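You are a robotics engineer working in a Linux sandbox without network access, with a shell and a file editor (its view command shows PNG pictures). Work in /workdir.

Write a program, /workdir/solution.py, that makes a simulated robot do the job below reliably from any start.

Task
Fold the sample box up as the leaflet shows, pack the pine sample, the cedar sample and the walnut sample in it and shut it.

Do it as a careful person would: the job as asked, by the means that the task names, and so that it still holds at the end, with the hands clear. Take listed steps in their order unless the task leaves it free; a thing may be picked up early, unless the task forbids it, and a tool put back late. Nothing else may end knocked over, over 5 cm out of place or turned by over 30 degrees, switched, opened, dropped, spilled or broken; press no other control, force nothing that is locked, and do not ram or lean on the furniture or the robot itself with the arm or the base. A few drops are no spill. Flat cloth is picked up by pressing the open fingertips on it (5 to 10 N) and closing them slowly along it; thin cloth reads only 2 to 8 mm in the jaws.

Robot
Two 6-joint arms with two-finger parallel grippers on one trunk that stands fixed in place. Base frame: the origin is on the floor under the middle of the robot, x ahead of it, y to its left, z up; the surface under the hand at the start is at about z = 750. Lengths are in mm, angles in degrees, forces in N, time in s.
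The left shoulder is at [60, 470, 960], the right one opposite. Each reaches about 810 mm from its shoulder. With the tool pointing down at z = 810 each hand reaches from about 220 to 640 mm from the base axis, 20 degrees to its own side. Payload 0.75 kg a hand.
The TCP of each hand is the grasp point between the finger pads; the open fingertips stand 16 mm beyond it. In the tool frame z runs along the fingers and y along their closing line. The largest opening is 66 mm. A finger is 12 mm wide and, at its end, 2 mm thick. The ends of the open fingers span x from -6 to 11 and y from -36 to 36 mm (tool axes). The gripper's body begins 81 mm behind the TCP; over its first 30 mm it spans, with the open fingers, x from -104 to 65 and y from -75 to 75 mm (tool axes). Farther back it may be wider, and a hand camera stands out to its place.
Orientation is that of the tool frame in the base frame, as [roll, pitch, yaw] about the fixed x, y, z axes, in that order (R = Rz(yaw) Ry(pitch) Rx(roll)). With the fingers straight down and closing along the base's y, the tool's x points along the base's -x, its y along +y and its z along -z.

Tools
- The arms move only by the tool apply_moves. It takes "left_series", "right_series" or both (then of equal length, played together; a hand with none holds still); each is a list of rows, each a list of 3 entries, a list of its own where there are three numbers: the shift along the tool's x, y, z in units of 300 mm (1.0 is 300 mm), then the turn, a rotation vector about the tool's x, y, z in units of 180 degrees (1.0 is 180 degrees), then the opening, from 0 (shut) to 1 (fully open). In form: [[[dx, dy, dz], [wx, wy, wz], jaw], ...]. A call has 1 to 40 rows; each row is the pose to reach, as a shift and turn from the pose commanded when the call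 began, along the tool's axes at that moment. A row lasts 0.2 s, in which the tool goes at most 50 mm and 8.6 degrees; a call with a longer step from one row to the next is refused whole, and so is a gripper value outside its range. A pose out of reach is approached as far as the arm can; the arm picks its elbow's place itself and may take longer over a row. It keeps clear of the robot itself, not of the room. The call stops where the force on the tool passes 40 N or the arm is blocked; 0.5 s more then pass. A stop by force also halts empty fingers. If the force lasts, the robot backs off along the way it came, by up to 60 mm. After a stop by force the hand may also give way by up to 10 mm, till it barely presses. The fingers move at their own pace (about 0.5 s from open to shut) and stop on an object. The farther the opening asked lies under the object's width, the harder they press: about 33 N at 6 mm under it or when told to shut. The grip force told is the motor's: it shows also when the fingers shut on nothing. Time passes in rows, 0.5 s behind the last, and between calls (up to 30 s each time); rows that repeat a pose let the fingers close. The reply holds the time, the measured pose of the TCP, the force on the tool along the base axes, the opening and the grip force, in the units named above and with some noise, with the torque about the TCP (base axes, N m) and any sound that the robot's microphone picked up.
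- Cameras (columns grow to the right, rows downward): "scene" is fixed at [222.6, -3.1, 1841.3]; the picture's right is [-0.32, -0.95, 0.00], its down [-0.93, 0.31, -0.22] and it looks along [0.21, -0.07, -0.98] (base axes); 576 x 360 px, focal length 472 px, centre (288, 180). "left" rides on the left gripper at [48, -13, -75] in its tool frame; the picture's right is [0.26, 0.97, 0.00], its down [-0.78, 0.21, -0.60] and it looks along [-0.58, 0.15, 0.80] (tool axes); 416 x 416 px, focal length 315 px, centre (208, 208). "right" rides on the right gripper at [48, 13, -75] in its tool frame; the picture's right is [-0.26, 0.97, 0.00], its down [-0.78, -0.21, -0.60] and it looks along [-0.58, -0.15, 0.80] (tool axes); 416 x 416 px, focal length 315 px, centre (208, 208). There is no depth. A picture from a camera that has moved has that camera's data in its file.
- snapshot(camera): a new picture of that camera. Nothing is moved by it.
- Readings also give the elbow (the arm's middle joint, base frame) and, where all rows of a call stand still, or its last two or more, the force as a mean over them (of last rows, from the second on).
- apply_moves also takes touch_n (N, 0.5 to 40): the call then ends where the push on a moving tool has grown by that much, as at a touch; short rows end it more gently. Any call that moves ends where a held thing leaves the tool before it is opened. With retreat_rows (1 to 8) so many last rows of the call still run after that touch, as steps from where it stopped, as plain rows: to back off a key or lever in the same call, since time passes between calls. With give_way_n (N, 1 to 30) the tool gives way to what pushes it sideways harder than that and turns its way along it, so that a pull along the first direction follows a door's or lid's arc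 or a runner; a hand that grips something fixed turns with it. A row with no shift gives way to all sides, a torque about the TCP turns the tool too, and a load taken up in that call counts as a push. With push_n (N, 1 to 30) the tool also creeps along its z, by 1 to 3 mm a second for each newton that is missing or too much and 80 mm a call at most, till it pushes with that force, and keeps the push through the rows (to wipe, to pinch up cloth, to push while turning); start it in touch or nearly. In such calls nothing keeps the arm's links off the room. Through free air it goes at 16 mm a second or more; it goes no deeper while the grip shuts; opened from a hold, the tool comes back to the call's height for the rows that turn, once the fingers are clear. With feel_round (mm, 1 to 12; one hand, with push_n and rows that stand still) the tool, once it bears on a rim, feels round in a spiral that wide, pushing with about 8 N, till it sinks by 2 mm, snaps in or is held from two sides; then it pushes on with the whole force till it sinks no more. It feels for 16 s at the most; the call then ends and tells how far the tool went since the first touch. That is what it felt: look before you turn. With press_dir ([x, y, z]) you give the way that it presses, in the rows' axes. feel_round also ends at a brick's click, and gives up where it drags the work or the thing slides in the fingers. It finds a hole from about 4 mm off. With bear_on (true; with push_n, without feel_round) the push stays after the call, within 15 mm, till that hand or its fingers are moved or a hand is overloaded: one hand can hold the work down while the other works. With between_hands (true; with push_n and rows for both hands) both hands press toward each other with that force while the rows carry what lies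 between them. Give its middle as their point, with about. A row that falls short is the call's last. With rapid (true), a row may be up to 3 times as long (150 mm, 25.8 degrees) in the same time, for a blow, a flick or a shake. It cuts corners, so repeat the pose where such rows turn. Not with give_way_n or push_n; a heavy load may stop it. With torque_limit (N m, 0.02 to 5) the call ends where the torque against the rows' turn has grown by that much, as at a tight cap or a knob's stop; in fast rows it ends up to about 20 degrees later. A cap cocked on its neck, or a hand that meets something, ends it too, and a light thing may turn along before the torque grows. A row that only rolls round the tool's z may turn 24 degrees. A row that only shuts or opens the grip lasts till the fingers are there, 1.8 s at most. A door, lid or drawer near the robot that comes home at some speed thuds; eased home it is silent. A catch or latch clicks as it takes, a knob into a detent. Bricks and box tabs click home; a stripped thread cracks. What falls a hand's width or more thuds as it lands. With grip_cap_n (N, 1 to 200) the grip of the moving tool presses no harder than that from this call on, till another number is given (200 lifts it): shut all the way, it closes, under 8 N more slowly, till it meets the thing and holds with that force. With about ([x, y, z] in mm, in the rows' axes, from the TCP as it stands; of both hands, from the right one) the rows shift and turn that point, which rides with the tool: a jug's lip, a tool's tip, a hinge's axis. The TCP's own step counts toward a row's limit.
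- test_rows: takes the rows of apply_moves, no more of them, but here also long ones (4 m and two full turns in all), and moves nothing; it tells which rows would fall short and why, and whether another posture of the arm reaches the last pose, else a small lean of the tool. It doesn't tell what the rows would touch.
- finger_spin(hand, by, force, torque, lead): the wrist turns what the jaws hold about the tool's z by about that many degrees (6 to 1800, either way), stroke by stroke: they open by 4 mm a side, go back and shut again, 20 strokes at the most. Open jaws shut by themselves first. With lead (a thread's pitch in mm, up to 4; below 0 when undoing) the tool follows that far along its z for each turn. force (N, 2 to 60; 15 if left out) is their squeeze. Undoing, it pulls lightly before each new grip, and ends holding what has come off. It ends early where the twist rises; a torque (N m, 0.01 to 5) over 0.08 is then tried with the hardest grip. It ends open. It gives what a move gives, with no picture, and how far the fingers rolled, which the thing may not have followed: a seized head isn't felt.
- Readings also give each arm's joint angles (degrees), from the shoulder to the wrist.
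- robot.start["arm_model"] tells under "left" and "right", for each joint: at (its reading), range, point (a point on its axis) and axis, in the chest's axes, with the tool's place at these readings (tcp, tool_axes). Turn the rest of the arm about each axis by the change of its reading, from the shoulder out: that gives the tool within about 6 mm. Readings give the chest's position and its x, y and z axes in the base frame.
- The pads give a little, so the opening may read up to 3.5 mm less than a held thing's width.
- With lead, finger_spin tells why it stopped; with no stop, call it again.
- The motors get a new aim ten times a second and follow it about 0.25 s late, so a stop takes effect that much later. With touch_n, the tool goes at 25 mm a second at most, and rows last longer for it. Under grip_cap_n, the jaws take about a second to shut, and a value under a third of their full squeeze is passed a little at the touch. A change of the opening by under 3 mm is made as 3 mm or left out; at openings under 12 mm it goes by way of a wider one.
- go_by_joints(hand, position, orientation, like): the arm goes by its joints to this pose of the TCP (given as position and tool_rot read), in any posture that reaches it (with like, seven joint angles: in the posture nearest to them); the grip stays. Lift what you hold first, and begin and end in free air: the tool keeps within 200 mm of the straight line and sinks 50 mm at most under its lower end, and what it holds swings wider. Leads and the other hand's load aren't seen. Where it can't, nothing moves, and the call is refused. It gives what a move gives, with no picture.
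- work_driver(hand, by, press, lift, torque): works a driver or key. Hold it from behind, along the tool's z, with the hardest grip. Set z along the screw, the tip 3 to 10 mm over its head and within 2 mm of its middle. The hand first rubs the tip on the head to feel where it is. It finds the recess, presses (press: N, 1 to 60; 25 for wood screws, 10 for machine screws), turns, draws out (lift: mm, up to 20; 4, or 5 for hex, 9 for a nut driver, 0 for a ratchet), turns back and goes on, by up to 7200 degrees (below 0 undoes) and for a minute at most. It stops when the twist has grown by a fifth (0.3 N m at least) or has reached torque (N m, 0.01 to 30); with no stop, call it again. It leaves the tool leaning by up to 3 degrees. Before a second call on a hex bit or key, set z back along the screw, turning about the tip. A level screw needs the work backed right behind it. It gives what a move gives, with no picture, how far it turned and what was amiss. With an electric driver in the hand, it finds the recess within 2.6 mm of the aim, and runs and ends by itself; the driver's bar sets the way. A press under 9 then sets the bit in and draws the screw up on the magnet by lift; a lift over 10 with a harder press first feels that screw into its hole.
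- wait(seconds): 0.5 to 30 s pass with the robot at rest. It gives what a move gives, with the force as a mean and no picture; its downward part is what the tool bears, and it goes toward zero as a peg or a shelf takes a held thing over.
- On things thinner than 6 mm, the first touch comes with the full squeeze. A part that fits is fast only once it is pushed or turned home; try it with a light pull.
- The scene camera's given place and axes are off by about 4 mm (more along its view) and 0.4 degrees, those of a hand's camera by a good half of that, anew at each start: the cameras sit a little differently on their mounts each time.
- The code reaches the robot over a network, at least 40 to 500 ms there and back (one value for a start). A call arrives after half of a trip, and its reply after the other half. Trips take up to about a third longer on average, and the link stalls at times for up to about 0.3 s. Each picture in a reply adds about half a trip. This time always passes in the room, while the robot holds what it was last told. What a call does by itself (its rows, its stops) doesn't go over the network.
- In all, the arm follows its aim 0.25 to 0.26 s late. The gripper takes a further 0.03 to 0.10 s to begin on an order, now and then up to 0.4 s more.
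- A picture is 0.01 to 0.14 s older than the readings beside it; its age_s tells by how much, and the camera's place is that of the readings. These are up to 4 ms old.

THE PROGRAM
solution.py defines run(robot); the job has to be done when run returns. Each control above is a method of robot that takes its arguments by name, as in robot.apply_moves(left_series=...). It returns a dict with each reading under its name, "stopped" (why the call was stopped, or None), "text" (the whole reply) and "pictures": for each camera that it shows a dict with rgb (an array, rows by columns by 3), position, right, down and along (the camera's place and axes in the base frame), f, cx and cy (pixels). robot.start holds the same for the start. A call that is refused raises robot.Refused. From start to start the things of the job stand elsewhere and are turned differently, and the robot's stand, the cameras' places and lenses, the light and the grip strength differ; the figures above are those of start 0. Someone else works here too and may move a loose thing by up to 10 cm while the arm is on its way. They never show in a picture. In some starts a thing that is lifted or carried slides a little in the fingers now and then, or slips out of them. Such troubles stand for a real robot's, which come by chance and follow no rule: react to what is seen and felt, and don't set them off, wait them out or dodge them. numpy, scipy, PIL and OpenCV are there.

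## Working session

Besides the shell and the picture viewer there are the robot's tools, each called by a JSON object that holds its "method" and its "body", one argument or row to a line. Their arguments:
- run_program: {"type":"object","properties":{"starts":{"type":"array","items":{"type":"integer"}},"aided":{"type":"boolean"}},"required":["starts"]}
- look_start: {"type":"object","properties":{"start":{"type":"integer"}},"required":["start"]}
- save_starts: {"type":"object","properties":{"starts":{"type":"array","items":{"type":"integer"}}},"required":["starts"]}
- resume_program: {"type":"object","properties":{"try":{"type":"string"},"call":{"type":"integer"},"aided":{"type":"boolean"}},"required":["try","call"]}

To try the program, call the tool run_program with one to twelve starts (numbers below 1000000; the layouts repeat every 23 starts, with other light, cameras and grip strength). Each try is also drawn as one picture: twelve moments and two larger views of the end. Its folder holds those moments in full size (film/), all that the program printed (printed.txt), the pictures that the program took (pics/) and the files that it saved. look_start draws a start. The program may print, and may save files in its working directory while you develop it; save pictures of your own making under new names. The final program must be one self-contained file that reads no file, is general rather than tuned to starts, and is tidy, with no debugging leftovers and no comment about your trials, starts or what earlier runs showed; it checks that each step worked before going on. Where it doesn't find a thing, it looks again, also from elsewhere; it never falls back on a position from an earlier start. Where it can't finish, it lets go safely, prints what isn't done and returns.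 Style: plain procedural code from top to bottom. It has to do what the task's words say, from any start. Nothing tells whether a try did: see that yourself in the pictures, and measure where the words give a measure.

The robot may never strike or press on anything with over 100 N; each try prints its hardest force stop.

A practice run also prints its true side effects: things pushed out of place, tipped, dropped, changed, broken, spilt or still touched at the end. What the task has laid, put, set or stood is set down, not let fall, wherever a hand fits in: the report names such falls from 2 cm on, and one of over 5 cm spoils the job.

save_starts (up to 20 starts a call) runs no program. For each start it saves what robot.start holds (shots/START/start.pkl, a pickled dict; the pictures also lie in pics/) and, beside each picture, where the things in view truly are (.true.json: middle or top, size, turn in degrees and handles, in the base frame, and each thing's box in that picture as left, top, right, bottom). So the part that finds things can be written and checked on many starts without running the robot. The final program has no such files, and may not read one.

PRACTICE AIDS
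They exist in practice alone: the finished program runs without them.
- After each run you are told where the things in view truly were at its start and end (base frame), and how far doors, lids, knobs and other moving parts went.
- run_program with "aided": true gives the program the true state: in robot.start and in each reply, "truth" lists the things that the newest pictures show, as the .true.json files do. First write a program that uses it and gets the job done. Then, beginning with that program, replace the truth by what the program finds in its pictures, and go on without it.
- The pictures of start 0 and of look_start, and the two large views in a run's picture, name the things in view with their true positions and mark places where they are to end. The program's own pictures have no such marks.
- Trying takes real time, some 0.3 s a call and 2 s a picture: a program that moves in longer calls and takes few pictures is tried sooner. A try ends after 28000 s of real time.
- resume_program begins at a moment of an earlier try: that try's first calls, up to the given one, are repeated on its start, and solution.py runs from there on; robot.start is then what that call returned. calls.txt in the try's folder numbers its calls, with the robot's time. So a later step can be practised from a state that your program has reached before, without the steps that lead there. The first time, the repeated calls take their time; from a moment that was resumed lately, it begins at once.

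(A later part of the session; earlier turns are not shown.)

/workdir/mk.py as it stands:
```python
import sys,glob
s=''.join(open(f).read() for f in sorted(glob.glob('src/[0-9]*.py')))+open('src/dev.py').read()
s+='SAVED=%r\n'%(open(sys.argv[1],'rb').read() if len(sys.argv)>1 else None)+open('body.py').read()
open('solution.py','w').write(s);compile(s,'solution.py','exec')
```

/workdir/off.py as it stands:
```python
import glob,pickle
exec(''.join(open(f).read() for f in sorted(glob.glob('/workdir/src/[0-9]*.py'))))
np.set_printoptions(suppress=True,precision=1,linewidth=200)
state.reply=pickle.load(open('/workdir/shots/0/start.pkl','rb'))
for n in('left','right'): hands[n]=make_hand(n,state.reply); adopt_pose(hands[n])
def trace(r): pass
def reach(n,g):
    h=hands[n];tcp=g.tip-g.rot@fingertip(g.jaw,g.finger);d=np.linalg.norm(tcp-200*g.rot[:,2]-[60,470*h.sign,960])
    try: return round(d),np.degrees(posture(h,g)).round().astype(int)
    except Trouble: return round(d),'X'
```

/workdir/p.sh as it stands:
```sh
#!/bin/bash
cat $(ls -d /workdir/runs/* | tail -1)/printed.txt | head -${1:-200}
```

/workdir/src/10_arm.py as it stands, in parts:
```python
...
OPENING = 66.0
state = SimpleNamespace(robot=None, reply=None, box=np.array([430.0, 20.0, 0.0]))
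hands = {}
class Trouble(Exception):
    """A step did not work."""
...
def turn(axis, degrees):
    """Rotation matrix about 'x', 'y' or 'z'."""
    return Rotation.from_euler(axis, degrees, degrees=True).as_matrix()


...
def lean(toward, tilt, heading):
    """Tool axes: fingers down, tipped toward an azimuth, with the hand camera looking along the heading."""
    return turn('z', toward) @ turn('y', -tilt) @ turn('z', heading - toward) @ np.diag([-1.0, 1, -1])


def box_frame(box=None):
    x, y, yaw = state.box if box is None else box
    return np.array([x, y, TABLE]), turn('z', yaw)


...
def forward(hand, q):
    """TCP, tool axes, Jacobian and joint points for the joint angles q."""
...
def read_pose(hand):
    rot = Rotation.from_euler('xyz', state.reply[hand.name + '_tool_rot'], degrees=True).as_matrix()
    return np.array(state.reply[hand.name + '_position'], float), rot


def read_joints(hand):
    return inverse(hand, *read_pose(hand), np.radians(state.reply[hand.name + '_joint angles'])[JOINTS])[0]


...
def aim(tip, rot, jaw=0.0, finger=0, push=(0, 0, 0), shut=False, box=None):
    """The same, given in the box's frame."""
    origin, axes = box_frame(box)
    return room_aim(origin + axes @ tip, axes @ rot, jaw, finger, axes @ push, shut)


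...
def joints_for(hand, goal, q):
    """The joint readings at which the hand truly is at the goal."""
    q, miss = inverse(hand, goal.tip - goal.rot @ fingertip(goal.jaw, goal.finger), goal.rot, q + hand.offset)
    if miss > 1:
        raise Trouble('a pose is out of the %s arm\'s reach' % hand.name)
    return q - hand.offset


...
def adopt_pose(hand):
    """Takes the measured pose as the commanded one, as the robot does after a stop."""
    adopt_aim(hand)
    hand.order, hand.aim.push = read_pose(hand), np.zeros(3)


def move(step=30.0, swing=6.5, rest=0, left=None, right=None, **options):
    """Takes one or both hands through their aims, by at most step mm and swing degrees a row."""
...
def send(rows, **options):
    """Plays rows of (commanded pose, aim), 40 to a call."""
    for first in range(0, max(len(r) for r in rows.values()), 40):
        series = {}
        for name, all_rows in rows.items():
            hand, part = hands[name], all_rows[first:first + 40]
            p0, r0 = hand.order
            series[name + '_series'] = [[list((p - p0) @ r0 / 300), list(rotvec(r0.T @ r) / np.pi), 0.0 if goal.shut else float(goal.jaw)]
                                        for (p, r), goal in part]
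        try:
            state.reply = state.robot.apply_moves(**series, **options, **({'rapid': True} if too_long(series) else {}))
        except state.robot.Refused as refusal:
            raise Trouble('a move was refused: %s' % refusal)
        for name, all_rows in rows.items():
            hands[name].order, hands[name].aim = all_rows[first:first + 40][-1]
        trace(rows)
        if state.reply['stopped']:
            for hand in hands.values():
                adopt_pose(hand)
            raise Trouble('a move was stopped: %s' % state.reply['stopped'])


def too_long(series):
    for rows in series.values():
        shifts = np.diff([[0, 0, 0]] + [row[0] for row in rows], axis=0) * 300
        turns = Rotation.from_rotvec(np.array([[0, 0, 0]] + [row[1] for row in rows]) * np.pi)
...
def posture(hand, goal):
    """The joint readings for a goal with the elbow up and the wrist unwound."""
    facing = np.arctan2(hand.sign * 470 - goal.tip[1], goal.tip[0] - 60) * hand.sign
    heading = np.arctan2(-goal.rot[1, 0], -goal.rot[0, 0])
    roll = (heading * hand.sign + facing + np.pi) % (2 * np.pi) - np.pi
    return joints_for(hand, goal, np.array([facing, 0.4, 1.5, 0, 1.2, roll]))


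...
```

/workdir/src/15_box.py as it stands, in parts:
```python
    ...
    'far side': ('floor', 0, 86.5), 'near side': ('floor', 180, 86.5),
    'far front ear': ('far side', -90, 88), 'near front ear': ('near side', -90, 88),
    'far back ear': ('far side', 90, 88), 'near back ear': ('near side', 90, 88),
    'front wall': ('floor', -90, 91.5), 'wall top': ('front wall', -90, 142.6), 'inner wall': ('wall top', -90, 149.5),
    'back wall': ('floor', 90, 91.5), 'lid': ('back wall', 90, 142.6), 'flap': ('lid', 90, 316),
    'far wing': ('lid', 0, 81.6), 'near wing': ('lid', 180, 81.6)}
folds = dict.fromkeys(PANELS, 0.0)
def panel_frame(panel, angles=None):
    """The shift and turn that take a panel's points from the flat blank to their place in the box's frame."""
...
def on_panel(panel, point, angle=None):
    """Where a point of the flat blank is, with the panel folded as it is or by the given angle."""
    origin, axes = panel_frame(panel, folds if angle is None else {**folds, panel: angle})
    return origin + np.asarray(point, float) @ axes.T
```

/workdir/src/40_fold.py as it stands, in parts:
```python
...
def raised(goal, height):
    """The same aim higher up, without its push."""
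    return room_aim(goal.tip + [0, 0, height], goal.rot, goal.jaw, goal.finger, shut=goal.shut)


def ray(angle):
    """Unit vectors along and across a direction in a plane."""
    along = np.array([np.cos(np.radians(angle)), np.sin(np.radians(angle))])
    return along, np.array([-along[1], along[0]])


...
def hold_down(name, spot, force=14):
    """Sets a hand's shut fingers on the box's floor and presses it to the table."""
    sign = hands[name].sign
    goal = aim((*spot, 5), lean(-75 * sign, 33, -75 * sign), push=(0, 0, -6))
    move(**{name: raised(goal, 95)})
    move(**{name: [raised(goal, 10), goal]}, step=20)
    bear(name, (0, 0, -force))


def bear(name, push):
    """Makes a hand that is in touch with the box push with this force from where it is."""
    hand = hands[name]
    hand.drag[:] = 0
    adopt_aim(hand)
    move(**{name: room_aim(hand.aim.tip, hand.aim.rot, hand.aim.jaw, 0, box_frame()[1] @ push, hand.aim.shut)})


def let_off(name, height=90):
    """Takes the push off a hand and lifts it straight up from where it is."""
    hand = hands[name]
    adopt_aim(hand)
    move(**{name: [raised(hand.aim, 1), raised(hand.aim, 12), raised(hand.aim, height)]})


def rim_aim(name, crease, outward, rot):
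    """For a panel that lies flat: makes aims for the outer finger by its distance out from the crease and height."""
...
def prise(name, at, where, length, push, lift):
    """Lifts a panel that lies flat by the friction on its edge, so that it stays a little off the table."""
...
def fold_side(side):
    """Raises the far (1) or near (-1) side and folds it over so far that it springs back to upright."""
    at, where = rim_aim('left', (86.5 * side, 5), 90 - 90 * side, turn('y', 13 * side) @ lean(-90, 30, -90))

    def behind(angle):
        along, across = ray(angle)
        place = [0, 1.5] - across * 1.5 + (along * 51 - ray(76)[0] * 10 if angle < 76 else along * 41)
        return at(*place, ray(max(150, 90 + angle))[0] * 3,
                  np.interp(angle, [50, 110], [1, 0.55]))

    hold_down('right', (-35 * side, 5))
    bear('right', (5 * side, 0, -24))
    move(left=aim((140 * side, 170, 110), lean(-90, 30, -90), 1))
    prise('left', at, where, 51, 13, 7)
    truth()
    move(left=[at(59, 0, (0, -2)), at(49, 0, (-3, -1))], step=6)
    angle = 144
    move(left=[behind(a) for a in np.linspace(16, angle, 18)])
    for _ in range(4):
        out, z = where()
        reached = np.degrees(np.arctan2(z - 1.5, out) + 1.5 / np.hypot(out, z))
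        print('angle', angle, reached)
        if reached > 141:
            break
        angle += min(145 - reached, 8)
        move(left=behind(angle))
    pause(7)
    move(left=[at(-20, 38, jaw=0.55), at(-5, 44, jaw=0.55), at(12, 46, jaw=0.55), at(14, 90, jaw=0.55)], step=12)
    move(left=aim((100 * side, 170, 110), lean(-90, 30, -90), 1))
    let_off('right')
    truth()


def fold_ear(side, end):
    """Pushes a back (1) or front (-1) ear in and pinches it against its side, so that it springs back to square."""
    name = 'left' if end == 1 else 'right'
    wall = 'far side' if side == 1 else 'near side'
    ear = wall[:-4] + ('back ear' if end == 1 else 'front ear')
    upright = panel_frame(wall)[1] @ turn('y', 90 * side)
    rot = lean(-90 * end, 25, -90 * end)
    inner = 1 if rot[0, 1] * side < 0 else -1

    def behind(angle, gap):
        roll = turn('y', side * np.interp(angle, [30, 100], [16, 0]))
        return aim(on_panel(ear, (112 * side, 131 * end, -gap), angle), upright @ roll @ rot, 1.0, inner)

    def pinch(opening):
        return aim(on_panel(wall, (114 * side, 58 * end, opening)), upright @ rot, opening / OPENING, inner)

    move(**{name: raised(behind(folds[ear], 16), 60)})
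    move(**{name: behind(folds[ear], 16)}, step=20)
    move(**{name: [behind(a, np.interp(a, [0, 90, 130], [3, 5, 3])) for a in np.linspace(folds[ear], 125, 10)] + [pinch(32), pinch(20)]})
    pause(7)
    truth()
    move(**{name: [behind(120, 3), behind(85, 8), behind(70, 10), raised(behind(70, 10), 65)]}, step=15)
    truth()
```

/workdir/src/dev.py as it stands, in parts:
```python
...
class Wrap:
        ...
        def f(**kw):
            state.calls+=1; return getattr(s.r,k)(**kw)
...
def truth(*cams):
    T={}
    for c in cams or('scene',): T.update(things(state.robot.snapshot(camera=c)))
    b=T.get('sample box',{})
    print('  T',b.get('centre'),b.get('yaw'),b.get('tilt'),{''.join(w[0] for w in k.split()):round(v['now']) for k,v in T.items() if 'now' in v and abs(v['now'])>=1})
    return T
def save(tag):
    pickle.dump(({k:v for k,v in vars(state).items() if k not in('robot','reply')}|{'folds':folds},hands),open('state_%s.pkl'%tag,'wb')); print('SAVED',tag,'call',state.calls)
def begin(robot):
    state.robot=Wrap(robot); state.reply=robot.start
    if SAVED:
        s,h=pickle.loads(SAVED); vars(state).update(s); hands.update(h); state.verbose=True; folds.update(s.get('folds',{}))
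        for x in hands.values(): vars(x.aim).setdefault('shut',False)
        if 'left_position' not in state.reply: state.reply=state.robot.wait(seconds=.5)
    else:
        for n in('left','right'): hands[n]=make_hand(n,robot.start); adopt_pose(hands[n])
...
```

```bash
cd /workdir
cat > sim.py <<'E'
"""Kinematic dry run: from sim import *; step('name', lambda: ...)"""
exec(open('/workdir/off.py').read())
from scipy.spatial import cKDTree
def cloud(x,y,z,d=12):
    g=np.stack(np.meshgrid(*[np.linspace(a,b,max(2,int(abs(b-a)/d)+1)) for a,b in(x,y,z)]),-1).reshape(-1,3); return g
BODY=np.vstack([cloud((-15,20),(-75,75),(-111,-81)),cloud((45,65),(-22,22),(-90,-65)),cloud((-104,-55),(-45,45),(-125,-90)),cloud((-30,30),(-30,30),(-225,-111),20)])
def fingers(jaw):
    P=[]
    for z in np.arange(16,-81,-8.):
        d=16-z;w=min(25,4.7+.29*d)
        for s in(-1,1):
            for x in(-w,0,w):
                for y in(d*.07,2+min(d,60)*.34): P.append([2.8+x,s*(jaw*33+y),z])
    return np.array(P)
EXT={'far side':((88,137),(-89,89)),'near side':((-137,-88),(-89,89)),'far front ear':((89,135),(-147,-89)),'near front ear':((-135,-89),(-147,-89)),'far back ear':((89,135),(89,147)),'near back ear':((-135,-89),(89,147)),'front wall':((-88,88),(-142,-92)),'inner wall':((-82,82),(-198,-150)),'back wall':((-88,88),(92,142)),'lid':((-81,81),(143,316)),'flap':((-72,72),(316,358)),'far wing':((82,125),(180,300)),'near wing':((-125,-82),(180,300))}
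log={}
def note(k,v,lo=True):
    log[k]=v if k not in log else (min if lo else max)(log[k],v)
def put(h,q,goal):
    tcp,rot,_,p=forward(h,q);n=h.name;h.q=q;h.aim=goal;h.order=(tcp,rot)
    state.reply[n+'_position']=tcp;state.reply[n+'_tool_rot']=Rotation.from_matrix(rot).as_euler('xyz',degrees=True);state.reply[n+'_joint angles']=np.degrees(np.insert(q,2,0));state.reply[n+'_width']=goal.jaw*66
    h.body=tcp+BODY@rot.T;h.all=np.vstack([h.body,tcp+fingers(goal.jaw)@rot.T])
    h.arm=np.linspace(p[2],p[4],12)
def check(h):
    n=h.name[0];d=np.degrees(h.q);_,_,_,p=forward(h,h.q)
    note(n+' reach',np.linalg.norm(p[4]-p[1]),0);note(n+' j5lo',d[4]);note(n+' j5hi',d[4],0);note(n+' j4',abs(d[3]),0);note(n+' j6',abs(d[5]),0)
    A=h.all;note(n+' plat',np.maximum(A[:,0]-180,A[:,2]-833).min());note(n+' xmax',A[A[:,2]<1000][:,0].max() if (A[:,2]<1000).any() else 0,0);note(n+' zbody',h.body[:,2].min()-750)
    o,ax=box_frame();C=np.vstack([on_panel(k,cloud(*v,(1.5,1.6),10)) for k,v in EXT.items()])@ax.T+o
    note(n+' card',cKDTree(C).query(h.body)[0].min())
def send(rows,**k):
    for i in range(max(len(r) for r in rows.values())):
        for n,r in rows.items():
            h=hands[n];g=r[i][1];put(h,joints_for(h,g,h.q),g);check(h)
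        a,b=hands.values();note('hands',cKDTree(np.vstack([a.all])).query(b.all)[0].min());note('arms',min(cKDTree(np.vstack([a.all,a.arm])).query(b.arm)[0].min(),cKDTree(b.all).query(a.arm)[0].min())-35)
    note('rows',log.get('rows',0)+i+1,0)
def place(n,g): put(hands[n],posture(hands[n],g),g)
def pause(s): pass
def truth(*a): pass
def save(*a): pass
def keep(*a): pass
def cheat(*a): pass
_print=print
def print(*a): pass
def step(name,f):
    log.clear()
    try: f()
    except Trouble as e: _print('TROUBLE',e)
    out=name+': '
    for n in'lr':
        if n+' reach' in log: out+='%s[reach %d j5 %d..%d j4 %d j6 %d plat %d xmax %d zbody %d card %d] '%(n,*[log[n+' '+k] for k in('reach','j5lo','j5hi','j4','j6','plat','xmax','zbody','card')])
    _print(out+'hands %d arms %d rows %d'%(log.get('hands',-1),log.get('arms',-1),log.get('rows',0)))
state.box=np.array([418,90,0.])
place('left',aim((0,190,110),lean(-90,30,-90),1));place('right',aim((0,-130,110),lean(90,25,90),1))
E
python3 - <<'E'
s=open('src/40_fold.py').read()
a=s.index("def fold_ear")
s=s[:a]+'''def fold_ear(side, end):
    """Pushes a back (1) or front (-1) ear in and pinches it against its side, so that it springs back to square."""
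    name = 'left' if end == 1 else 'right'
    wall = 'far side' if side == 1 else 'near side'
    ear = wall[:-4] + ('back ear' if end == 1 else 'front ear')
    upright = panel_frame(wall)[1] @ turn('y', 90 * side)
    rot = lean(-90 * end, 0 if (side, end) == (-1, 1) else 25, -90 * end)
    inner = 1 if rot[0, 1] * side < 0 else -1

    def behind(angle, gap):
        roll = turn('y', side * np.interp(angle, [30, 100], [12, 0]))
        jaw = np.interp(angle, [0, 70], [0.2, 0.9])
        return aim(on_panel(ear, (112 * side, 131 * end, -gap), angle), upright @ roll @ rot, jaw, inner)

    def pinch(opening):
        return aim(on_panel(wall, (114 * side, 58 * end, opening)), upright @ rot, opening / OPENING, inner)

    move(**{name: raised(behind(folds[ear], 16), 60)})
    move(**{name: behind(folds[ear], 16)}, step=20)
    move(**{name: [behind(a, np.interp(a, [0, 90, 130], [3, 5, 3])) for a in np.linspace(folds[ear], 125, 10)] + [pinch(32), pinch(20)]})
    pause(7)
    truth()
    move(**{name: [behind(120, 3), behind(85, 8), behind(70, 10), raised(behind(70, 10), 65)]}, step=15)
    folds[ear] = 90
    truth()
'''
open('src/40_fold.py','w').write(s)
s=open('src/10_arm.py').read()
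s=s.replace("""        if state.reply['stopped']:
            for hand in hands.values():
                adopt_pose(hand)
            raise Trouble('a move was stopped: %s' % state.reply['stopped'])
""","""        if state.reply['stopped']:
            for hand in hands.values():
                adopt_pose(hand)
            raise Trouble('a move was stopped: %s' % state.reply['stopped'])
        for name in rows:
            if name + ' hand out of reach' in state.reply['text']:
                adopt_pose(hands[name])
                raise Trouble('the %s hand fell short of a pose' % name)
""")
open('src/10_arm.py','w').write(s)
E
cat > tmp/t.py <<'E'
exec(open('sim.py').read())
for s in(1,-1): step('side',lambda:fold_side(s)); folds['far side' if s==1 else 'near side']=84
step('hold',lambda:hold_down('right',(0,-30)))
for s in(-1,1): step('back ear',lambda:fold_ear(s,1))
step('swap',lambda:(let_off('right'),move(right=aim((0,-130,110),lean(90,25,90),1)),hold_down('left',(0,40))))
for s in(-1,1): step('front ear',lambda:fold_ear(s,-1))
E
python3 tmp/t.py
```

```text
side: l[reach 584 j5 53..79 j4 38 j6 99 plat 190 xmax 632 zbody 42 card 41] r[reach 545 j5 30..48 j4 22 j6 52 plat 108 xmax 484 zbody 39 card 37] hands 8 arms 80 rows 102
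side: l[reach 449 j5 8..56 j4 98 j6 136 plat 25 xmax 562 zbody 42 card 41] r[reach 585 j5 42..52 j4 18 j6 34 plat 132 xmax 515 zbody 39 card 25] hands 1 arms 42 rows 103
hold: r[reach 561 j5 30..45 j4 24 j6 41 plat 143 xmax 498 zbody 39 card 25] hands 107 arms 223 rows 10
back ear: l[reach 417 j5 26..44 j4 36 j6 89 plat 23 xmax 407 zbody 92 card 54] hands 1 arms 59 rows 32
back ear: l[reach 558 j5 44..83 j4 31 j6 82 plat 93 xmax 640 zbody 61 card 26] hands 25 arms 122 rows 34
swap: l[reach 485 j5 23..60 j4 62 j6 95 plat 143 xmax 568 zbody 39 card 23] r[reach 536 j5 30..51 j4 24 j6 58 plat 143 xmax 493 zbody 39 card 25] hands 73 arms 189 rows 23
front ear: r[reach 489 j5 9..43 j4 21 j6 57 plat 20 xmax 465 zbody 61 card 26] hands 17 arms 123 rows 31
TROUBLE a pose is out of the right arm's reach
front ear: hands -1 arms -1 rows 0
```

```bash
cd /workdir; sed -i 's/cloud((-104,-55),(-45,45)/cloud((-104,-55),(-28,28)/' sim.py; python3 - <<'E'
s=open('src/40_fold.py').read()
s=s.replace("""    at, where = rim_aim('left', (86.5 * side, 5), 90 - 90 * side, turn('y', 13 * side) @ lean(-90, 30, -90))
""","""    line, tilt = (5, 31) if side == 1 else (-25, 24)
    at, where = rim_aim('left', (86.5 * side, line), 90 - 90 * side, turn('y', 13 * side) @ lean(-90, tilt, -90))
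""").replace("(-35 * side, 5)","(-40 * side, line)").replace("lean(-90, 30, -90), 1))","lean(-90, 15, -90), 1))").replace("170, 110)","130, 110)")
s=s.replace("lean(-75 * sign, 33, -75 * sign)","lean(-90, 24, -90) if name == 'left' else lean(82, 35, 82)").replace("    sign = hands[name].sign\n    goal = aim((*spot","    goal = aim((*spot")
s=s.replace("""    rot = lean(-90 * end, 0 if (side, end) == (-1, 1) else 25, -90 * end)
""","""    tilt, roll = {(1, 1): (25, 8), (-1, 1): (0, 10), (1, -1): (35, 0), (-1, -1): (12, 10)}[side, end]
    rot = lean(-90 * end, tilt, -90 * end)
""").replace("""        roll = turn('y', side * np.interp(angle, [30, 100], [12, 0]))
""","""        rolled = upright @ turn('y', side * np.interp(angle, [30, 100], [roll, 0])) @ rot
""").replace("upright @ roll @ rot","rolled")
open('src/40_fold.py','w').write(s)
E
cat > tmp/t.py <<'E'
exec(open('sim.py').read())
for s in(1,-1): step('side',lambda:fold_side(s)); folds['far side' if s==1 else 'near side']=84
step('hold',lambda:hold_down('right',(0,-65)))
for s in(-1,1): step('back ear',lambda:fold_ear(s,1))
step('swap',lambda:(let_off('right'),move(right=aim((0,-130,110),lean(90,25,90),1)),hold_down('left',(0,68))))
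for s in(-1,1): step('front ear',lambda:fold_ear(s,-1))
E
python3 tmp/t.py
```

```text
side: l[reach 582 j5 52..78 j4 39 j6 95 plat 186 xmax 633 zbody 41 card 39] r[reach 541 j5 30..49 j4 29 j6 55 plat 111 xmax 484 zbody 35 card 34] hands 13 arms 94 rows 101
side: l[reach 483 j5 9..60 j4 18 j6 72 plat 25 xmax 562 zbody 51 card 50] r[reach 567 j5 39..49 j4 30 j6 53 plat 138 xmax 526 zbody 35 card 24] hands 4 arms 57 rows 103
hold: r[reach 539 j5 29..43 j4 40 j6 65 plat 151 xmax 506 zbody 35 card 25] hands 96 arms 196 rows 10
back ear: l[reach 417 j5 27..45 j4 28 j6 54 plat 26 xmax 407 zbody 95 card 55] hands 31 arms 108 rows 30
back ear: l[reach 546 j5 45..78 j4 31 j6 83 plat 93 xmax 633 zbody 63 card 26] hands 60 arms 168 rows 34
swap: l[reach 489 j5 35..62 j4 36 j6 86 plat 162 xmax 569 zbody 53 card 42] r[reach 510 j5 29..51 j4 40 j6 65 plat 151 xmax 492 zbody 36 card 26] hands 92 arms 196 rows 22
front ear: r[reach 529 j5 30..50 j4 17 j6 53 plat 23 xmax 465 zbody 80 card 43] hands 32 arms 113 rows 31
front ear: r[reach 595 j5 45..66 j4 38 j6 73 plat 92 xmax 617 zbody 52 card 12] hands 65 arms 161 rows 34
```

```bash
cd /workdir; python3 - <<'E'
s=open('src/40_fold.py').read()
s=s.replace("""    line, tilt = (5, 31) if side == 1 else (-25, 24)
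    at, where = rim_aim('left', (86.5 * side, line), 90 - 90 * side, turn('y', 13 * side) @ lean(-90, tilt, -90))
""","""    line, tilt = (5, 31) if side == 1 else (-25, 12)
    crease, outward = (86.5 * side, line), 90 - 90 * side
    at, where = rim_aim('left', crease, outward, turn('y', 13 * side) @ lean(-90, tilt, -90))
    over = rim_aim('left', crease, outward, turn('y', 10 * side) @ lean(-90, 33, -90))[0]
""").replace("        return at(*place, ray(max(150","        return (at if angle < 85 else over)(*place, ray(max(150")
s=s.replace("[at(-20, 38, jaw=0.55), at(-5, 44, jaw=0.55), at(12, 46, jaw=0.55), at(14, 90, jaw=0.55)]","[over(-20, 38, jaw=0.55), over(-5, 44, jaw=0.55), over(12, 46, jaw=0.55), at(14, 90, jaw=0.55)]")
s=s.replace("lean(-90, 15, -90), 1))","lean(-90, tilt - 5, -90), 1))").replace("    hold_down('right', (-40 * side, line))\n    bear('right', (5 * side, 0, -24))\n    move(left=aim((140 * side, 130, 110), lean(-90, tilt - 5, -90), 1))\n","    move(left=aim((140 * side, 130, 110), lean(-90, tilt - 5, -90), 1))\n    hold_down('right', (-40 * side, line))\n    bear('right', (5 * side, 0, -24))\n")
open('src/40_fold.py','w').write(s)
E
python3 tmp/t.py | head -2
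cat > body.py <<'E'
def run(robot):
    begin(robot); state.verbose=False
    hold_down('right',(0,-65))
    for side in (-1,1): fold_ear(side,1); cheat()
    let_off('right'); move(right=aim((0,-130,110),lean(90,25,90),1))
    hold_down('left',(0,68))
    for side in (-1,1): fold_ear(side,-1); cheat()
    save('ears')
E
python3 mk.py runs/030_start0/state_sides.pkl
```

```text
side: l[reach 582 j5 52..78 j4 42 j6 98 plat 186 xmax 632 zbody 41 card 39] r[reach 541 j5 30..49 j4 29 j6 55 plat 111 xmax 484 zbody 35 card 34] hands 16 arms 91 rows 101
side: l[reach 469 j5 16..56 j4 55 j6 97 plat 25 xmax 562 zbody 62 card 64] r[reach 567 j5 39..49 j4 30 j6 53 plat 138 xmax 526 zbody 35 card 24] hands 12 arms 60 rows 106
```

{"method": "resume_program", "body": {
  "try": "030_start0",
  "call": 108,
  "aided": true
}}

```text
start 0: the program crashed; ended at 223 s after 35 calls; force stops 0; side effects: sample box is still touched; picture: runs/031_start0/film.png
truly, at the start (base frame, mm): sample box middle [456.0, 33.0, 751.0], turned -10.0 degrees; pine sample middle [325.0, -287.0, 763.0], turned -91.0 degrees; sample box inside top [456.0, 35.0, 753.0], turned -10.0 degrees; cedar sample middle [509.0, -255.0, 763.0], turned -90.0 degrees; walnut sample middle [571.0, -342.0, 763.0], turned -80.0 degrees; sample box left side middle [346.0, 53.0, 751.0], turned to 0.0 degrees (shut 90.0, open 0.0); sample box left back ear middle [367.0, 168.0, 751.0], turned to 0.0 degrees (shut 90.0, open 0.0); sample box left front ear middle [325.0, -62.0, 751.0], turned to -0.0 degrees (shut 90.0, open 0.0); sample box inner wall middle [425.0, -139.0, 751.0], turned to 0.0 degrees (shut 90.0, open 0.0); sample box wall top middle [430.0, -111.0, 751.0], turned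 to -0.0 degrees (shut 90.0, open 0.0); sample box back wall middle [477.0, 149.0, 751.0], turned to -0.0 degrees (shut 90.0, open 0.0); sample box front wall middle [435.0, -82.0, 751.0], turned to -0.0 degrees (shut 90.0, open 0.0); sample box right front ear middle [545.0, -103.0, 751.0], turned to -0.0 degrees (shut 90.0, open 0.0); sample box right side middle [566.0, 13.0, 751.0], turned to 0.0 degrees (shut 90.0, open 0.0); sample box left lid wing middle [398.0, 280.0, 751.0], turned to 0.0 degrees (shut 90.0, open 0.0); sample box right back ear middle [587.0, 128.0, 751.0], turned to 0.0 degrees (shut 90.0, open 0.0)
truly, at the end (base frame, mm): sample box middle [462.0, 83.0, 751.0], turned 4.0 degrees; pine sample middle [325.0, -287.0, 763.0], turned -91.0 degrees; sample box inside top [462.0, 85.0, 753.0], turned 4.0 degrees; cedar sample middle [509.0, -255.0, 763.0], turned -90.0 degrees; walnut sample middle [571.0, -342.0, 763.0], turned -80.0 degrees; sample box back wall middle [454.0, 200.0, 752.0], turned to 0.2 degrees (shut 90.0, open 0.0); sample box right back ear middle [520.0, 176.0, 783.0], turned to 90.9 degrees (shut 90.0, open 0.0); sample box left front ear middle [387.0, -39.0, 777.0], turned to 9.0 degrees (shut 90.0, open 0.0); sample box left back ear middle [367.0, 194.0, 777.0], turned to 2.7 degrees (shut 90.0, open 0.0); sample box left side middle [374.0, 77.0, 777.0], turned to 85.2 degrees (shut 90.0, open 0.0); sample box right side middle [554.0, 90.0, 776.0], turned to 76.9 degrees (shut 90.0, open 0.0); sample box lid middle [445.0, 312.0, 752.0], turned to -0.2 degrees (shut 90.0, open 0.0); sample box front wall middle [471.0, -34.0, 752.0], turned to 0.2 degrees (shut 90.0, open 0.0); sample box wall top middle [473.0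, -62.0, 752.0], turned to 0.9 degrees (shut 90.0, open 0.0); sample box inner wall middle [475.0, -91.0, 753.0], turned to 0.8 degrees (shut 90.0, open 0.0); sample box left lid wing middle [344.0, 308.0, 752.0], turned to 0.2 degrees (shut 90.0, open 0.0)
truly, parts that move: sample box left side turns from 90 (shut) to 0 (open) degrees: 0 at the start, 0 to 144.4 on the way, 85.2 at the end; sample box left back ear turns from 90 (shut) to 0 (open) degrees: 0 at the start, -22.8 to 16.1 on the way, 2.7 at the end; sample box left front ear turns from 90 (shut) to 0 (open) degrees: -0 at the start, -22.8 to 9 on the way, 9 at the end; sample box inner wall turns from 90 (shut) to 0 (open) degrees: 0 at the start, 0 to 0.8 on the way, 0.8 at the end; sample box wall top turns from 90 (shut) to 0 (open) degrees: -0 at the start, -0 to 0.9 on the way, 0.9 at the end; sample box back wall turns from 90 (shut) to 0 (open) degrees: -0 at the start, -5.8 to 0.2 on the way, 0.2 at the end; sample box front wall turns from 90 (shut) to 0 (open) degrees: -0 at the start, -0 to 1.5 on the way, 0.2 at the end; sample box right front ear turns from 90 (shut) to 0 (open) degrees: -0 at the start, -14.3 to -0 on the way, -0.8 at the end
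  T [434.0, 64.0, 753.0] -2.0 1 {'lbe': 11, 'fw': 2, 'lfe': -9, 'ls': 112, 'bw': -4, 'rs': 83, 'l': 2}
  T [439.0, 63.0, 751.0] -5.0 0 {'lbe': 3, 'lfe': -9, 'ls': 85, 'rs': 83}
  T [438.0, 64.0, 751.0] -4.0 0 {'rbe': 155, 'rs': 77, 'lfe': -9, 'ls': 85, 'lbe': 3}
  T [438.0, 64.0, 751.0] -4.0 0 {'rbe': 91, 'lfe': -9, 'ls': 85, 'rs': 77}
  T [462.0, 85.0, 751.0] 4.0 0 {'lfe': 8, 'rbe': 91, 'ls': 85, 'lbe': 3, 'rs': 77}
  T [462.0, 83.0, 751.0] 4.0 0 {'rbe': 91, 'lfe': 9, 'lbe': 3, 'ls': 85, 'rs': 77}
Traceback (most recent call last):
  File "solution.py", line 712, in run
    for side in (-1,1): fold_ear(side,-1); cheat()
                        ~~~~~~~~^^^^^^^^^
  File "solution.py", line 647, in fold_ear
    move(**{name: raised(behind(folds[ear], 16), 60)})
    ~~~~^^^^^^^^^^^^^^^^^^^^^^^^^^^^^^^^^^^^^^^^^^^^^^
  File "solution.py", line 196, in move
    q, before = joints_for(hand, goal, q), q
                ~~~~~~~~~~^^^^^^^^^^^^^^^
  File "solution.py", line 154, in joints_for
    raise Trouble('a pose is out of the %s arm\'s reach' % hand.name)
<run_path>.Trouble: a pose is out of the right arm's reach
```

```bash
cd /workdir
python3 - <<'E'
s=open('src/40_fold.py').read()
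a=s.index("def fold_ear")
s=s[:a]+'''def fold_ear(side, end):
    """Pushes a back (1) or front (-1) ear in, low down and so far that it springs back to square."""
    name = 'left' if end == 1 else 'right'
    wall = 'far side' if side == 1 else 'near side'
    ear = wall[:-4] + ('back ear' if end == 1 else 'front ear')
    tilt = {(1, 1): 22, (-1, 1): 5, (1, -1): 30, (-1, -1): 15}[side, end]
    rot = lean(-90 * end, tilt, -90 * end)
    outer = 1 if rot[0, 1] * side > 0 else -1

    def behind(angle, gap):
        rolled = turn('y', side * np.interp(angle, [50, 120], [14, -5])) @ rot
        place = on_panel(ear, (np.interp(angle, [45, 110], [99, 116]) * side, 130 * end, -gap), angle)
        return aim(place, rolled, np.interp(angle, [100, 135], [0.8, 0]), outer)

    move(**{name: raised(behind(folds[ear], 14), 70)})
    move(**{name: behind(folds[ear], 14)}, step=20)
    move(**{name: [behind(a, np.interp(a, [0, 90], [0, 5])) for a in np.linspace(folds[ear], 158, 15)]})
    pause(7)
    truth()
    away = aim(on_panel(ear, (116 * side, 130 * end, -10), 75), rot)
    move(**{name: [behind(140, 5), aim(on_panel(ear, (116 * side, 130 * end, -6), 110), rot), away, raised(away, 60)]}, step=15)
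    folds[ear] = 90
    truth()
'''
open('src/40_fold.py','w').write(s)
E
python3 tmp/t.py | tail -5
python3 mk.py runs/030_start0/state_sides.pkl
```

```text
back ear: l[reach 446 j5 22..53 j4 17 j6 54 plat 56 xmax 471 zbody 86 card 50] hands 4 arms 104 rows 31
back ear: l[reach 519 j5 37..74 j4 30 j6 84 plat 136 xmax 598 zbody 63 card 37] hands 37 arms 148 rows 34
swap: l[reach 450 j5 35..50 j4 36 j6 86 plat 162 xmax 527 zbody 53 card 42] r[reach 510 j5 29..51 j4 40 j6 65 plat 151 xmax 492 zbody 36 card 26] hands 91 arms 196 rows 21
front ear: r[reach 550 j5 27..60 j4 15 j6 51 plat 56 xmax 471 zbody 73 card 47] hands 3 arms 103 rows 31
front ear: r[reach 583 j5 42..75 j4 36 j6 68 plat 135 xmax 597 zbody 51 card 24] hands 35 arms 134 rows 34
```

{"method": "resume_program", "body": {
  "try": "030_start0",
  "call": 108,
  "aided": true
}}

```text
start 0: the program ran to its end; ended at 240 s after 44 calls; force stops 0; side effects: sample box is still touched; picture: runs/032_start0/film.png
truly, at the start (base frame, mm): sample box middle [456.0, 33.0, 751.0], turned -10.0 degrees; pine sample middle [325.0, -287.0, 763.0], turned -91.0 degrees; sample box inside top [456.0, 35.0, 753.0], turned -10.0 degrees; cedar sample middle [509.0, -255.0, 763.0], turned -90.0 degrees; walnut sample middle [571.0, -342.0, 763.0], turned -80.0 degrees; sample box left side middle [346.0, 53.0, 751.0], turned to 0.0 degrees (shut 90.0, open 0.0); sample box left back ear middle [367.0, 168.0, 751.0], turned to 0.0 degrees (shut 90.0, open 0.0); sample box left front ear middle [325.0, -62.0, 751.0], turned to -0.0 degrees (shut 90.0, open 0.0); sample box inner wall middle [425.0, -139.0, 751.0], turned to 0.0 degrees (shut 90.0, open 0.0); sample box wall top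 middle [430.0, -111.0, 751.0], turned to -0.0 degrees (shut 90.0, open 0.0); sample box back wall middle [477.0, 149.0, 751.0], turned to -0.0 degrees (shut 90.0, open 0.0); sample box front wall middle [435.0, -82.0, 751.0], turned to -0.0 degrees (shut 90.0, open 0.0); sample box right front ear middle [545.0, -103.0, 751.0], turned to -0.0 degrees (shut 90.0, open 0.0); sample box right side middle [566.0, 13.0, 751.0], turned to 0.0 degrees (shut 90.0, open 0.0); sample box left lid wing middle [398.0, 280.0, 751.0], turned to 0.0 degrees (shut 90.0, open 0.0); sample box right back ear middle [587.0, 128.0, 751.0], turned to 0.0 degrees (shut 90.0, open 0.0)
truly, at the end (base frame, mm): sample box middle [417.0, 82.0, 751.0], turned -1.0 degrees; pine sample middle [325.0, -287.0, 763.0], turned -91.0 degrees; sample box inside top [417.0, 83.0, 753.0], turned -1.0 degrees; cedar sample middle [509.0, -255.0, 763.0], turned -90.0 degrees; walnut sample middle [571.0, -342.0, 763.0], turned -80.0 degrees; sample box back wall middle [419.0, 199.0, 751.0], turned to 0.1 degrees (shut 90.0, open 0.0); sample box left back ear middle [351.0, 170.0, 784.0], turned to 90.8 degrees (shut 90.0, open 0.0); sample box right back ear middle [485.0, 170.0, 784.0], turned to 87.5 degrees (shut 90.0, open 0.0); sample box right front ear middle [483.0, -7.0, 785.0], turned to 90.9 degrees (shut 90.0, open 0.0); sample box left side middle [323.0, 83.0, 776.0], turned to 72.6 degrees (shut 90.0, open 0.0); sample box right side middle [512.0, 81.0, 776.0], turned to 72.2 degrees (shut 90.0, open 0.0); sample box front wall middle [416.0, -35.0, 752.0], turned to 0.1 degrees (shut 90.0, open 0.0); sample box wall top middle [416.0, -64.0, 752.0], turned to 0.0 degrees (shut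 90.0, open 0.0); sample box inner wall middle [415.0, -93.0, 752.0], turned to 0.0 degrees (shut 90.0, open 0.0); sample box left front ear middle [350.0, -6.0, 785.0], turned to 88.4 degrees (shut 90.0, open 0.0); sample box lid middle [420.0, 311.0, 752.0], turned to -0.1 degrees (shut 90.0, open 0.0)
truly, parts that move: sample box left side turns from 90 (shut) to 0 (open) degrees: 0 at the start, 0 to 85.1 on the way, 72.6 at the end; sample box left back ear turns from 90 (shut) to 0 (open) degrees: 0 at the start, -8.8 to 154.7 on the way, 90.8 at the end; sample box left front ear turns from 90 (shut) to 0 (open) degrees: -0 at the start, -8.8 to 149.7 on the way, 88.4 at the end; sample box inner wall turns from 90 (shut) to 0 (open) degrees: 0 at the start, 0 to 0 on the way, 0 at the end; sample box wall top turns from 90 (shut) to 0 (open) degrees: -0 at the start, -0 to -0 on the way, 0 at the end; sample box back wall turns from 90 (shut) to 0 (open) degrees: -0 at the start, -0 to 0.2 on the way, 0.1 at the end; sample box front wall turns from 90 (shut) to 0 (open) degrees: -0 at the start, -0 to 0.1 on the way, 0.1 at the end; sample box right front ear turns from 90 (shut) to 0 (open) degrees: -0 at the start, -0.8 to 153.8 on the way, 90.9 at the end
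  T [418.0, 82.0, 751.0] -1.0 0 {'lbe': 154, 'ls': 78, 'lfe': -9, 'rs': 83}
  T [418.0, 82.0, 751.0] -1.0 0 {'lbe': 91, 'lfe': -9, 'ls': 77, 'rs': 83}
  T [417.0, 82.0, 751.0] -1.0 0 {'rbe': 148, 'rs': 71, 'lfe': -9, 'ls': 77, 'lbe': 91}
  T [417.0, 82.0, 751.0] -1.0 0 {'rbe': 88, 'lfe': -9, 'ls': 77, 'rs': 71, 'lbe': 91}
  T [417.0, 82.0, 751.0] -1.0 0 {'lfe': 150, 'ls': 73, 'lbe': 91, 'rbe': 88, 'rs': 71}
  T [417.0, 82.0, 751.0] -1.0 0 {'lbe': 91, 'rbe': 88, 'lfe': 88, 'ls': 73, 'rs': 71}
  T [417.0, 82.0, 751.0] -1.0 0 {'rfe': 154, 'lbe': 91, 'rs': 72, 'rbe': 88, 'ls': 73, 'lfe': 88}
  T [417.0, 82.0, 751.0] -1.0 0 {'lbe': 91, 'rbe': 88, 'rfe': 91, 'ls': 73, 'rs': 72, 'lfe': 88}
SAVED ears call 152
```

```bash
cd /workdir
ls runs/032_start0/film; python3 -c "
from PIL import Image
im=Image.open('runs/032_start0/film.png');print(im.size);w,h=im.size;im.crop((0,int(h*.6),w,h)).save('tmp/a.png')"
```

```text
00_161s.png
01_171s.png
02_181s.png
03_182s.png
04_196s.png
05_199s.png
06_212s.png
07_222s.png
08_222s.png
09_237s.png
10_239s.png
11_240s.png
(1280, 1000)
```

View /workdir/tmp/a.png

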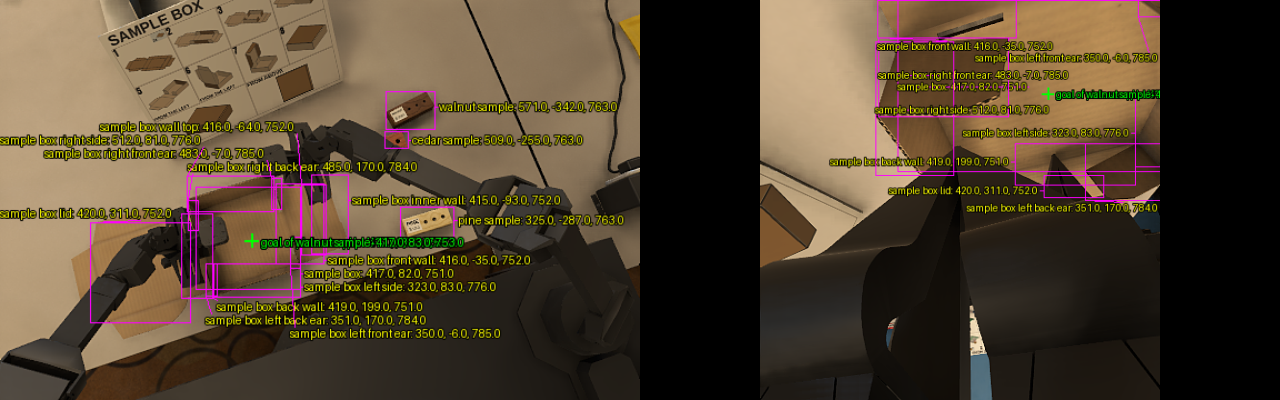

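```bash
cd /workdir; cat >> src/40_fold.py <<'E'


def right_side(side):
    """Pushes a side, which the folding of its ears has made lean out, upright again."""
    wall = 'far side' if side == 1 else 'near side'
    rot = lean(90, 33 if side == 1 else 15, 90)
    outer = 1 if rot[0, 1] * side > 0 else -1

    def at(x, z):
        return aim((x * side, -55, z), turn('y', 5 * side) @ rot, 0.8, outer)

    move(right=[at(116, 95), at(116, 36), at(86, 36)], step=20)
    pause(3)
    truth()
    move(right=[at(108, 36), at(108, 95)], step=15)
    truth()


def roll_front():
    """Raises the front wall, rolls the inner wall over the ears and pinches the two till the tabs click."""
    at, where = rim_aim('right', (0, -146), -90, lean(90, 16, 0))
    prise('right', at, where, 52, 10, 5)
    truth()
    rot = lean(90, 32, 0)
    lead = 1 if rot[1, 1] > 0 else -1

    def on_arc(angle):
        radius = np.interp(angle, [0, 25, 90], [103, 95, 86])
        return aim((0, *([-91.5, 1.5] + ray(180 - angle)[0] * radius)), rot, 0, lead)

    def rolling(angle):
        place = on_panel('inner wall', (0, -180, -np.interp(angle, [0, 90, 170], [2, 1, 0])),
                         {'front wall': 90, 'wall top': angle / 2, 'inner wall': angle / 2})
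        tilt = np.interp(angle, [90, 175], [32, 3])
        return aim(place, lean(90, tilt, 0), max(0, place[1] + 93.5) / np.cos(np.radians(tilt)) / OPENING, lead)

    move(right=[aim((0, -212, 14), rot, 0, lead), aim((0, -210, 1), rot, 0, lead, (0, 0, -2))], step=10)
    move(right=[on_arc(a) for a in (0, 10, 20, 30, 40)], step=12); truth()
    move(right=[on_arc(a) for a in (50, 60, 70, 80)] + [rolling(a) for a in (0, 15, 30)], step=15); truth()
    pause(4)
    for angles in ((45, 60, 75, 90), (100, 110, 120, 130), (140, 150, 160), (167, 174)):
        move(right=[rolling(a) for a in angles], step=8); truth()
    move(right=aim((0, -88, 24), lean(90, 2, 0), 10 / OPENING, shut=True), rest=4)
    truth()
E
python3 - <<'E'
s=open('src/15_box.py').read()
s=s.replace('''    """Where a point of the flat blank is, with the panel folded as it is or by the given angle."""
    origin, axes = panel_frame(panel, folds if angle is None else {**folds, panel: angle})''','''    """Where a point of the flat blank is; angle, a number for this panel or a dict for several, overrides the folds."""
    changes = angle if isinstance(angle, dict) else {} if angle is None else {panel: angle}
    origin, axes = panel_frame(panel, {**folds, **changes})''')
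open('src/15_box.py','w').write(s)
s=open('src/dev.py').read()
s=s.replace("""    b=T.get('sample box',{})
    print('  T',b.get('centre'),b.get('yaw'),b.get('tilt'),{''.join(w[0] for w in k.split()):round(v['now']) for k,v in T.items() if 'now' in v and abs(v['now'])>=1})""","""    b=T.get('sample box',{})
    new={''.join(w[0] for w in k.split()):round(v['now']) for k,v in T.items() if 'now' in v}
    old=state.__dict__.setdefault('told',{})
    ch={k:v for k,v in sorted(new.items()) if abs(v-old.get(k,0))>=2}; old.update(ch)
    print('  T',*[int(c) for c in b.get('centre',[])],b.get('yaw'),b.get('tilt'),' '.join('%s=%d'%kv for kv in ch.items()))""")
open('src/dev.py','w').write(s)
E
cat > tmp/t2.py <<'E'
exec(open('sim.py').read())
for k in folds: folds[k]=80 if 'side' in k else 90 if 'ear' in k else 0
hold_down('left',(0,68))
for s in(1,-1): step('right',lambda:right_side(s))
step('roll',roll_front)
E
python3 tmp/t2.py
cat > body.py <<'E'
def run(robot):
    begin(robot); state.verbose=False
    for side in (1,-1): right_side(side)
    cheat(); save('upright'); state.verbose=True
    roll_front(); save('rolled')
E
python3 mk.py runs/032_start0/state_ears.pkl
```

```text
TROUBLE a pose is out of the right arm's reach
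right: hands -1 arms -1 rows 0
right: r[reach 532 j5 47..55 j4 19 j6 53 plat 63 xmax 476 zbody 98 card 56] hands 17 arms 108 rows 17
roll: r[reach 588 j5 34..77 j4 52 j6 51 plat 99 xmax 524 zbody 43 card 44] hands 31 arms 103 rows 96
```

{"method": "resume_program", "body": {
  "try": "032_start0",
  "call": 152,
  "aided": true
}}

```text
start 0: the program crashed; ended at 240 s after 0 calls; force stops 0; side effects: sample box is still touched; picture: runs/033_start0/film.png
truly, at the start (base frame, mm): sample box middle [456.0, 33.0, 751.0], turned -10.0 degrees; pine sample middle [325.0, -287.0, 763.0], turned -91.0 degrees; sample box inside top [456.0, 35.0, 753.0], turned -10.0 degrees; cedar sample middle [509.0, -255.0, 763.0], turned -90.0 degrees; walnut sample middle [571.0, -342.0, 763.0], turned -80.0 degrees; sample box left side middle [346.0, 53.0, 751.0], turned to 0.0 degrees (shut 90.0, open 0.0); sample box left back ear middle [367.0, 168.0, 751.0], turned to 0.0 degrees (shut 90.0, open 0.0); sample box left front ear middle [325.0, -62.0, 751.0], turned to -0.0 degrees (shut 90.0, open 0.0); sample box inner wall middle [425.0, -139.0, 751.0], turned to 0.0 degrees (shut 90.0, open 0.0); sample box wall top middle [430.0, -111.0, 751.0], turned to -0.0 degrees (shut 90.0, open 0.0); sample box back wall middle [477.0, 149.0, 751.0], turned to -0.0 degrees (shut 90.0, open 0.0); sample box front wall middle [435.0, -82.0, 751.0], turned to -0.0 degrees (shut 90.0, open 0.0); sample box right front ear middle [545.0, -103.0, 751.0], turned to -0.0 degrees (shut 90.0, open 0.0); sample box right side middle [566.0, 13.0, 751.0], turned to 0.0 degrees (shut 90.0, open 0.0); sample box left lid wing middle [398.0, 280.0, 751.0],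 turned to 0.0 degrees (shut 90.0, open 0.0); sample box right back ear middle [587.0, 128.0, 751.0], turned to 0.0 degrees (shut 90.0, open 0.0)
truly, at the end (base frame, mm): sample box middle [417.0, 82.0, 751.0], turned -1.0 degrees; pine sample middle [325.0, -287.0, 763.0], turned -91.0 degrees; sample box inside top [417.0, 83.0, 753.0], turned -1.0 degrees; cedar sample middle [509.0, -255.0, 763.0], turned -90.0 degrees; walnut sample middle [571.0, -342.0, 763.0], turned -80.0 degrees; sample box back wall middle [419.0, 199.0, 751.0], turned to 0.1 degrees (shut 90.0, open 0.0); sample box left back ear middle [351.0, 170.0, 784.0], turned to 90.8 degrees (shut 90.0, open 0.0); sample box right back ear middle [485.0, 170.0, 784.0], turned to 87.5 degrees (shut 90.0, open 0.0); sample box right front ear middle [483.0, -7.0, 785.0], turned to 90.9 degrees (shut 90.0, open 0.0); sample box left side middle [323.0, 83.0, 776.0], turned to 72.6 degrees (shut 90.0, open 0.0); sample box right side middle [512.0, 81.0, 776.0], turned to 72.2 degrees (shut 90.0, open 0.0); sample box front wall middle [416.0, -35.0, 752.0], turned to 0.1 degrees (shut 90.0, open 0.0); sample box wall top middle [416.0, -64.0, 752.0], turned to 0.0 degrees (shut 90.0, open 0.0); sample box inner wall middle [415.0, -93.0, 752.0], turned to 0.0 degrees (shut 90.0, open 0.0); sample box left front ear middle [350.0, -6.0, 785.0], turned to 88.4 degrees (shut 90.0, open 0.0); sample box lid middle [420.0, 311.0, 752.0], turned to -0.1 degrees (shut 90.0, open 0.0)
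truly, parts that move: sample box left side turns from 90 (shut) to 0 (open) degrees: 0 at the start, 0 to 85.1 on the way, 72.6 at the end; sample box left back ear turns from 90 (shut) to 0 (open) degrees: 0 at the start, -8.8 to 154.7 on the way, 90.8 at the end; sample box left front ear turns from 90 (shut) to 0 (open) degrees: -0 at the start, -8.8 to 149.7 on the way, 88.4 at the end; sample box inner wall turns from 90 (shut) to 0 (open) degrees: 0 at the start, 0 to 0 on the way, 0 at the end; sample box wall top turns from 90 (shut) to 0 (open) degrees: -0 at the start, -0 to -0 on the way, 0 at the end; sample box back wall turns from 90 (shut) to 0 (open) degrees: -0 at the start, -0 to 0.2 on the way, 0.1 at the end; sample box front wall turns from 90 (shut) to 0 (open) degrees: -0 at the start, -0 to 0.1 on the way, 0.1 at the end; sample box right front ear turns from 90 (shut) to 0 (open) degrees: -0 at the start, -0.8 to 153.8 on the way, 90.9 at the end
Traceback (most recent call last):
  File "solution.py", line 753, in run
    for side in (1,-1): right_side(side)
                        ~~~~~~~~~~^^^^^^
  File "solution.py", line 664, in right_side
    move(right=[at(116, 95), at(116, 36), at(86, 36)], step=20)
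    ~~~~^^^^^^^^^^^^^^^^^^^^^^^^^^^^^^^^^^^^^^^^^^^^^^^^^^^^^^^
  File "solution.py", line 196, in move
    q, before = joints_for(hand, goal, q), q
                ~~~~~~~~~~^^^^^^^^^^^^^^^
  File "solution.py", line 154, in joints_for
    raise Trouble('a pose is out of the %s arm\'s reach' % hand.name)
<run_path>.Trouble: a pose is out of the right arm's reach
```

```bash
cd /workdir; ./p.sh | cut -c1-170 | head -14
```

```text
Traceback (most recent call last):
  File "solution.py", line 753, in run
    for side in (1,-1): right_side(side)
                        ~~~~~~~~~~^^^^^^
  File "solution.py", line 664, in right_side
    move(right=[at(116, 95), at(116, 36), at(86, 36)], step=20)
    ~~~~^^^^^^^^^^^^^^^^^^^^^^^^^^^^^^^^^^^^^^^^^^^^^^^^^^^^^^^
  File "solution.py", line 196, in move
    q, before = joints_for(hand, goal, q), q
                ~~~~~~~~~~^^^^^^^^^^^^^^^
```

```bash
cd /workdir; python3 - <<'E'
s=open('src/40_fold.py').read()
s=s.replace("rot = lean(90, 33 if side == 1 else 15, 90)","rot = lean(75, 33, 85) if side == 1 else lean(110, 15, 90)").replace("aim((x * side, -55, z), turn('y', 5 * side) @ rot, 0.8, outer)","aim((x * side, -60, z), rot, 0.8, outer)")
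s=s.replace("    wall = 'far side' if side == 1 else 'near side'\n    rot = lean(75","    rot = lean(75").replace("[at(116, 95), at(116, 36), at(86, 36)]","[at(116, 80), at(116, 36), at(86 + side, 36)]").replace("at(108, 95)","at(108, 80)")
open('src/40_fold.py','w').write(s)
E
python3 tmp/t2.py; python3 mk.py runs/032_start0/state_ears.pkl
```

```text
right: r[reach 574 j5 39..50 j4 25 j6 57 plat 174 xmax 569 zbody 65 card 47] hands 43 arms 141 rows 16
right: r[reach 564 j5 49..63 j4 20 j6 50 plat 81 xmax 544 zbody 94 card 51] hands 4 arms 106 rows 19
roll: r[reach 588 j5 34..77 j4 52 j6 51 plat 93 xmax 524 zbody 43 card 44] hands 31 arms 103 rows 95
```

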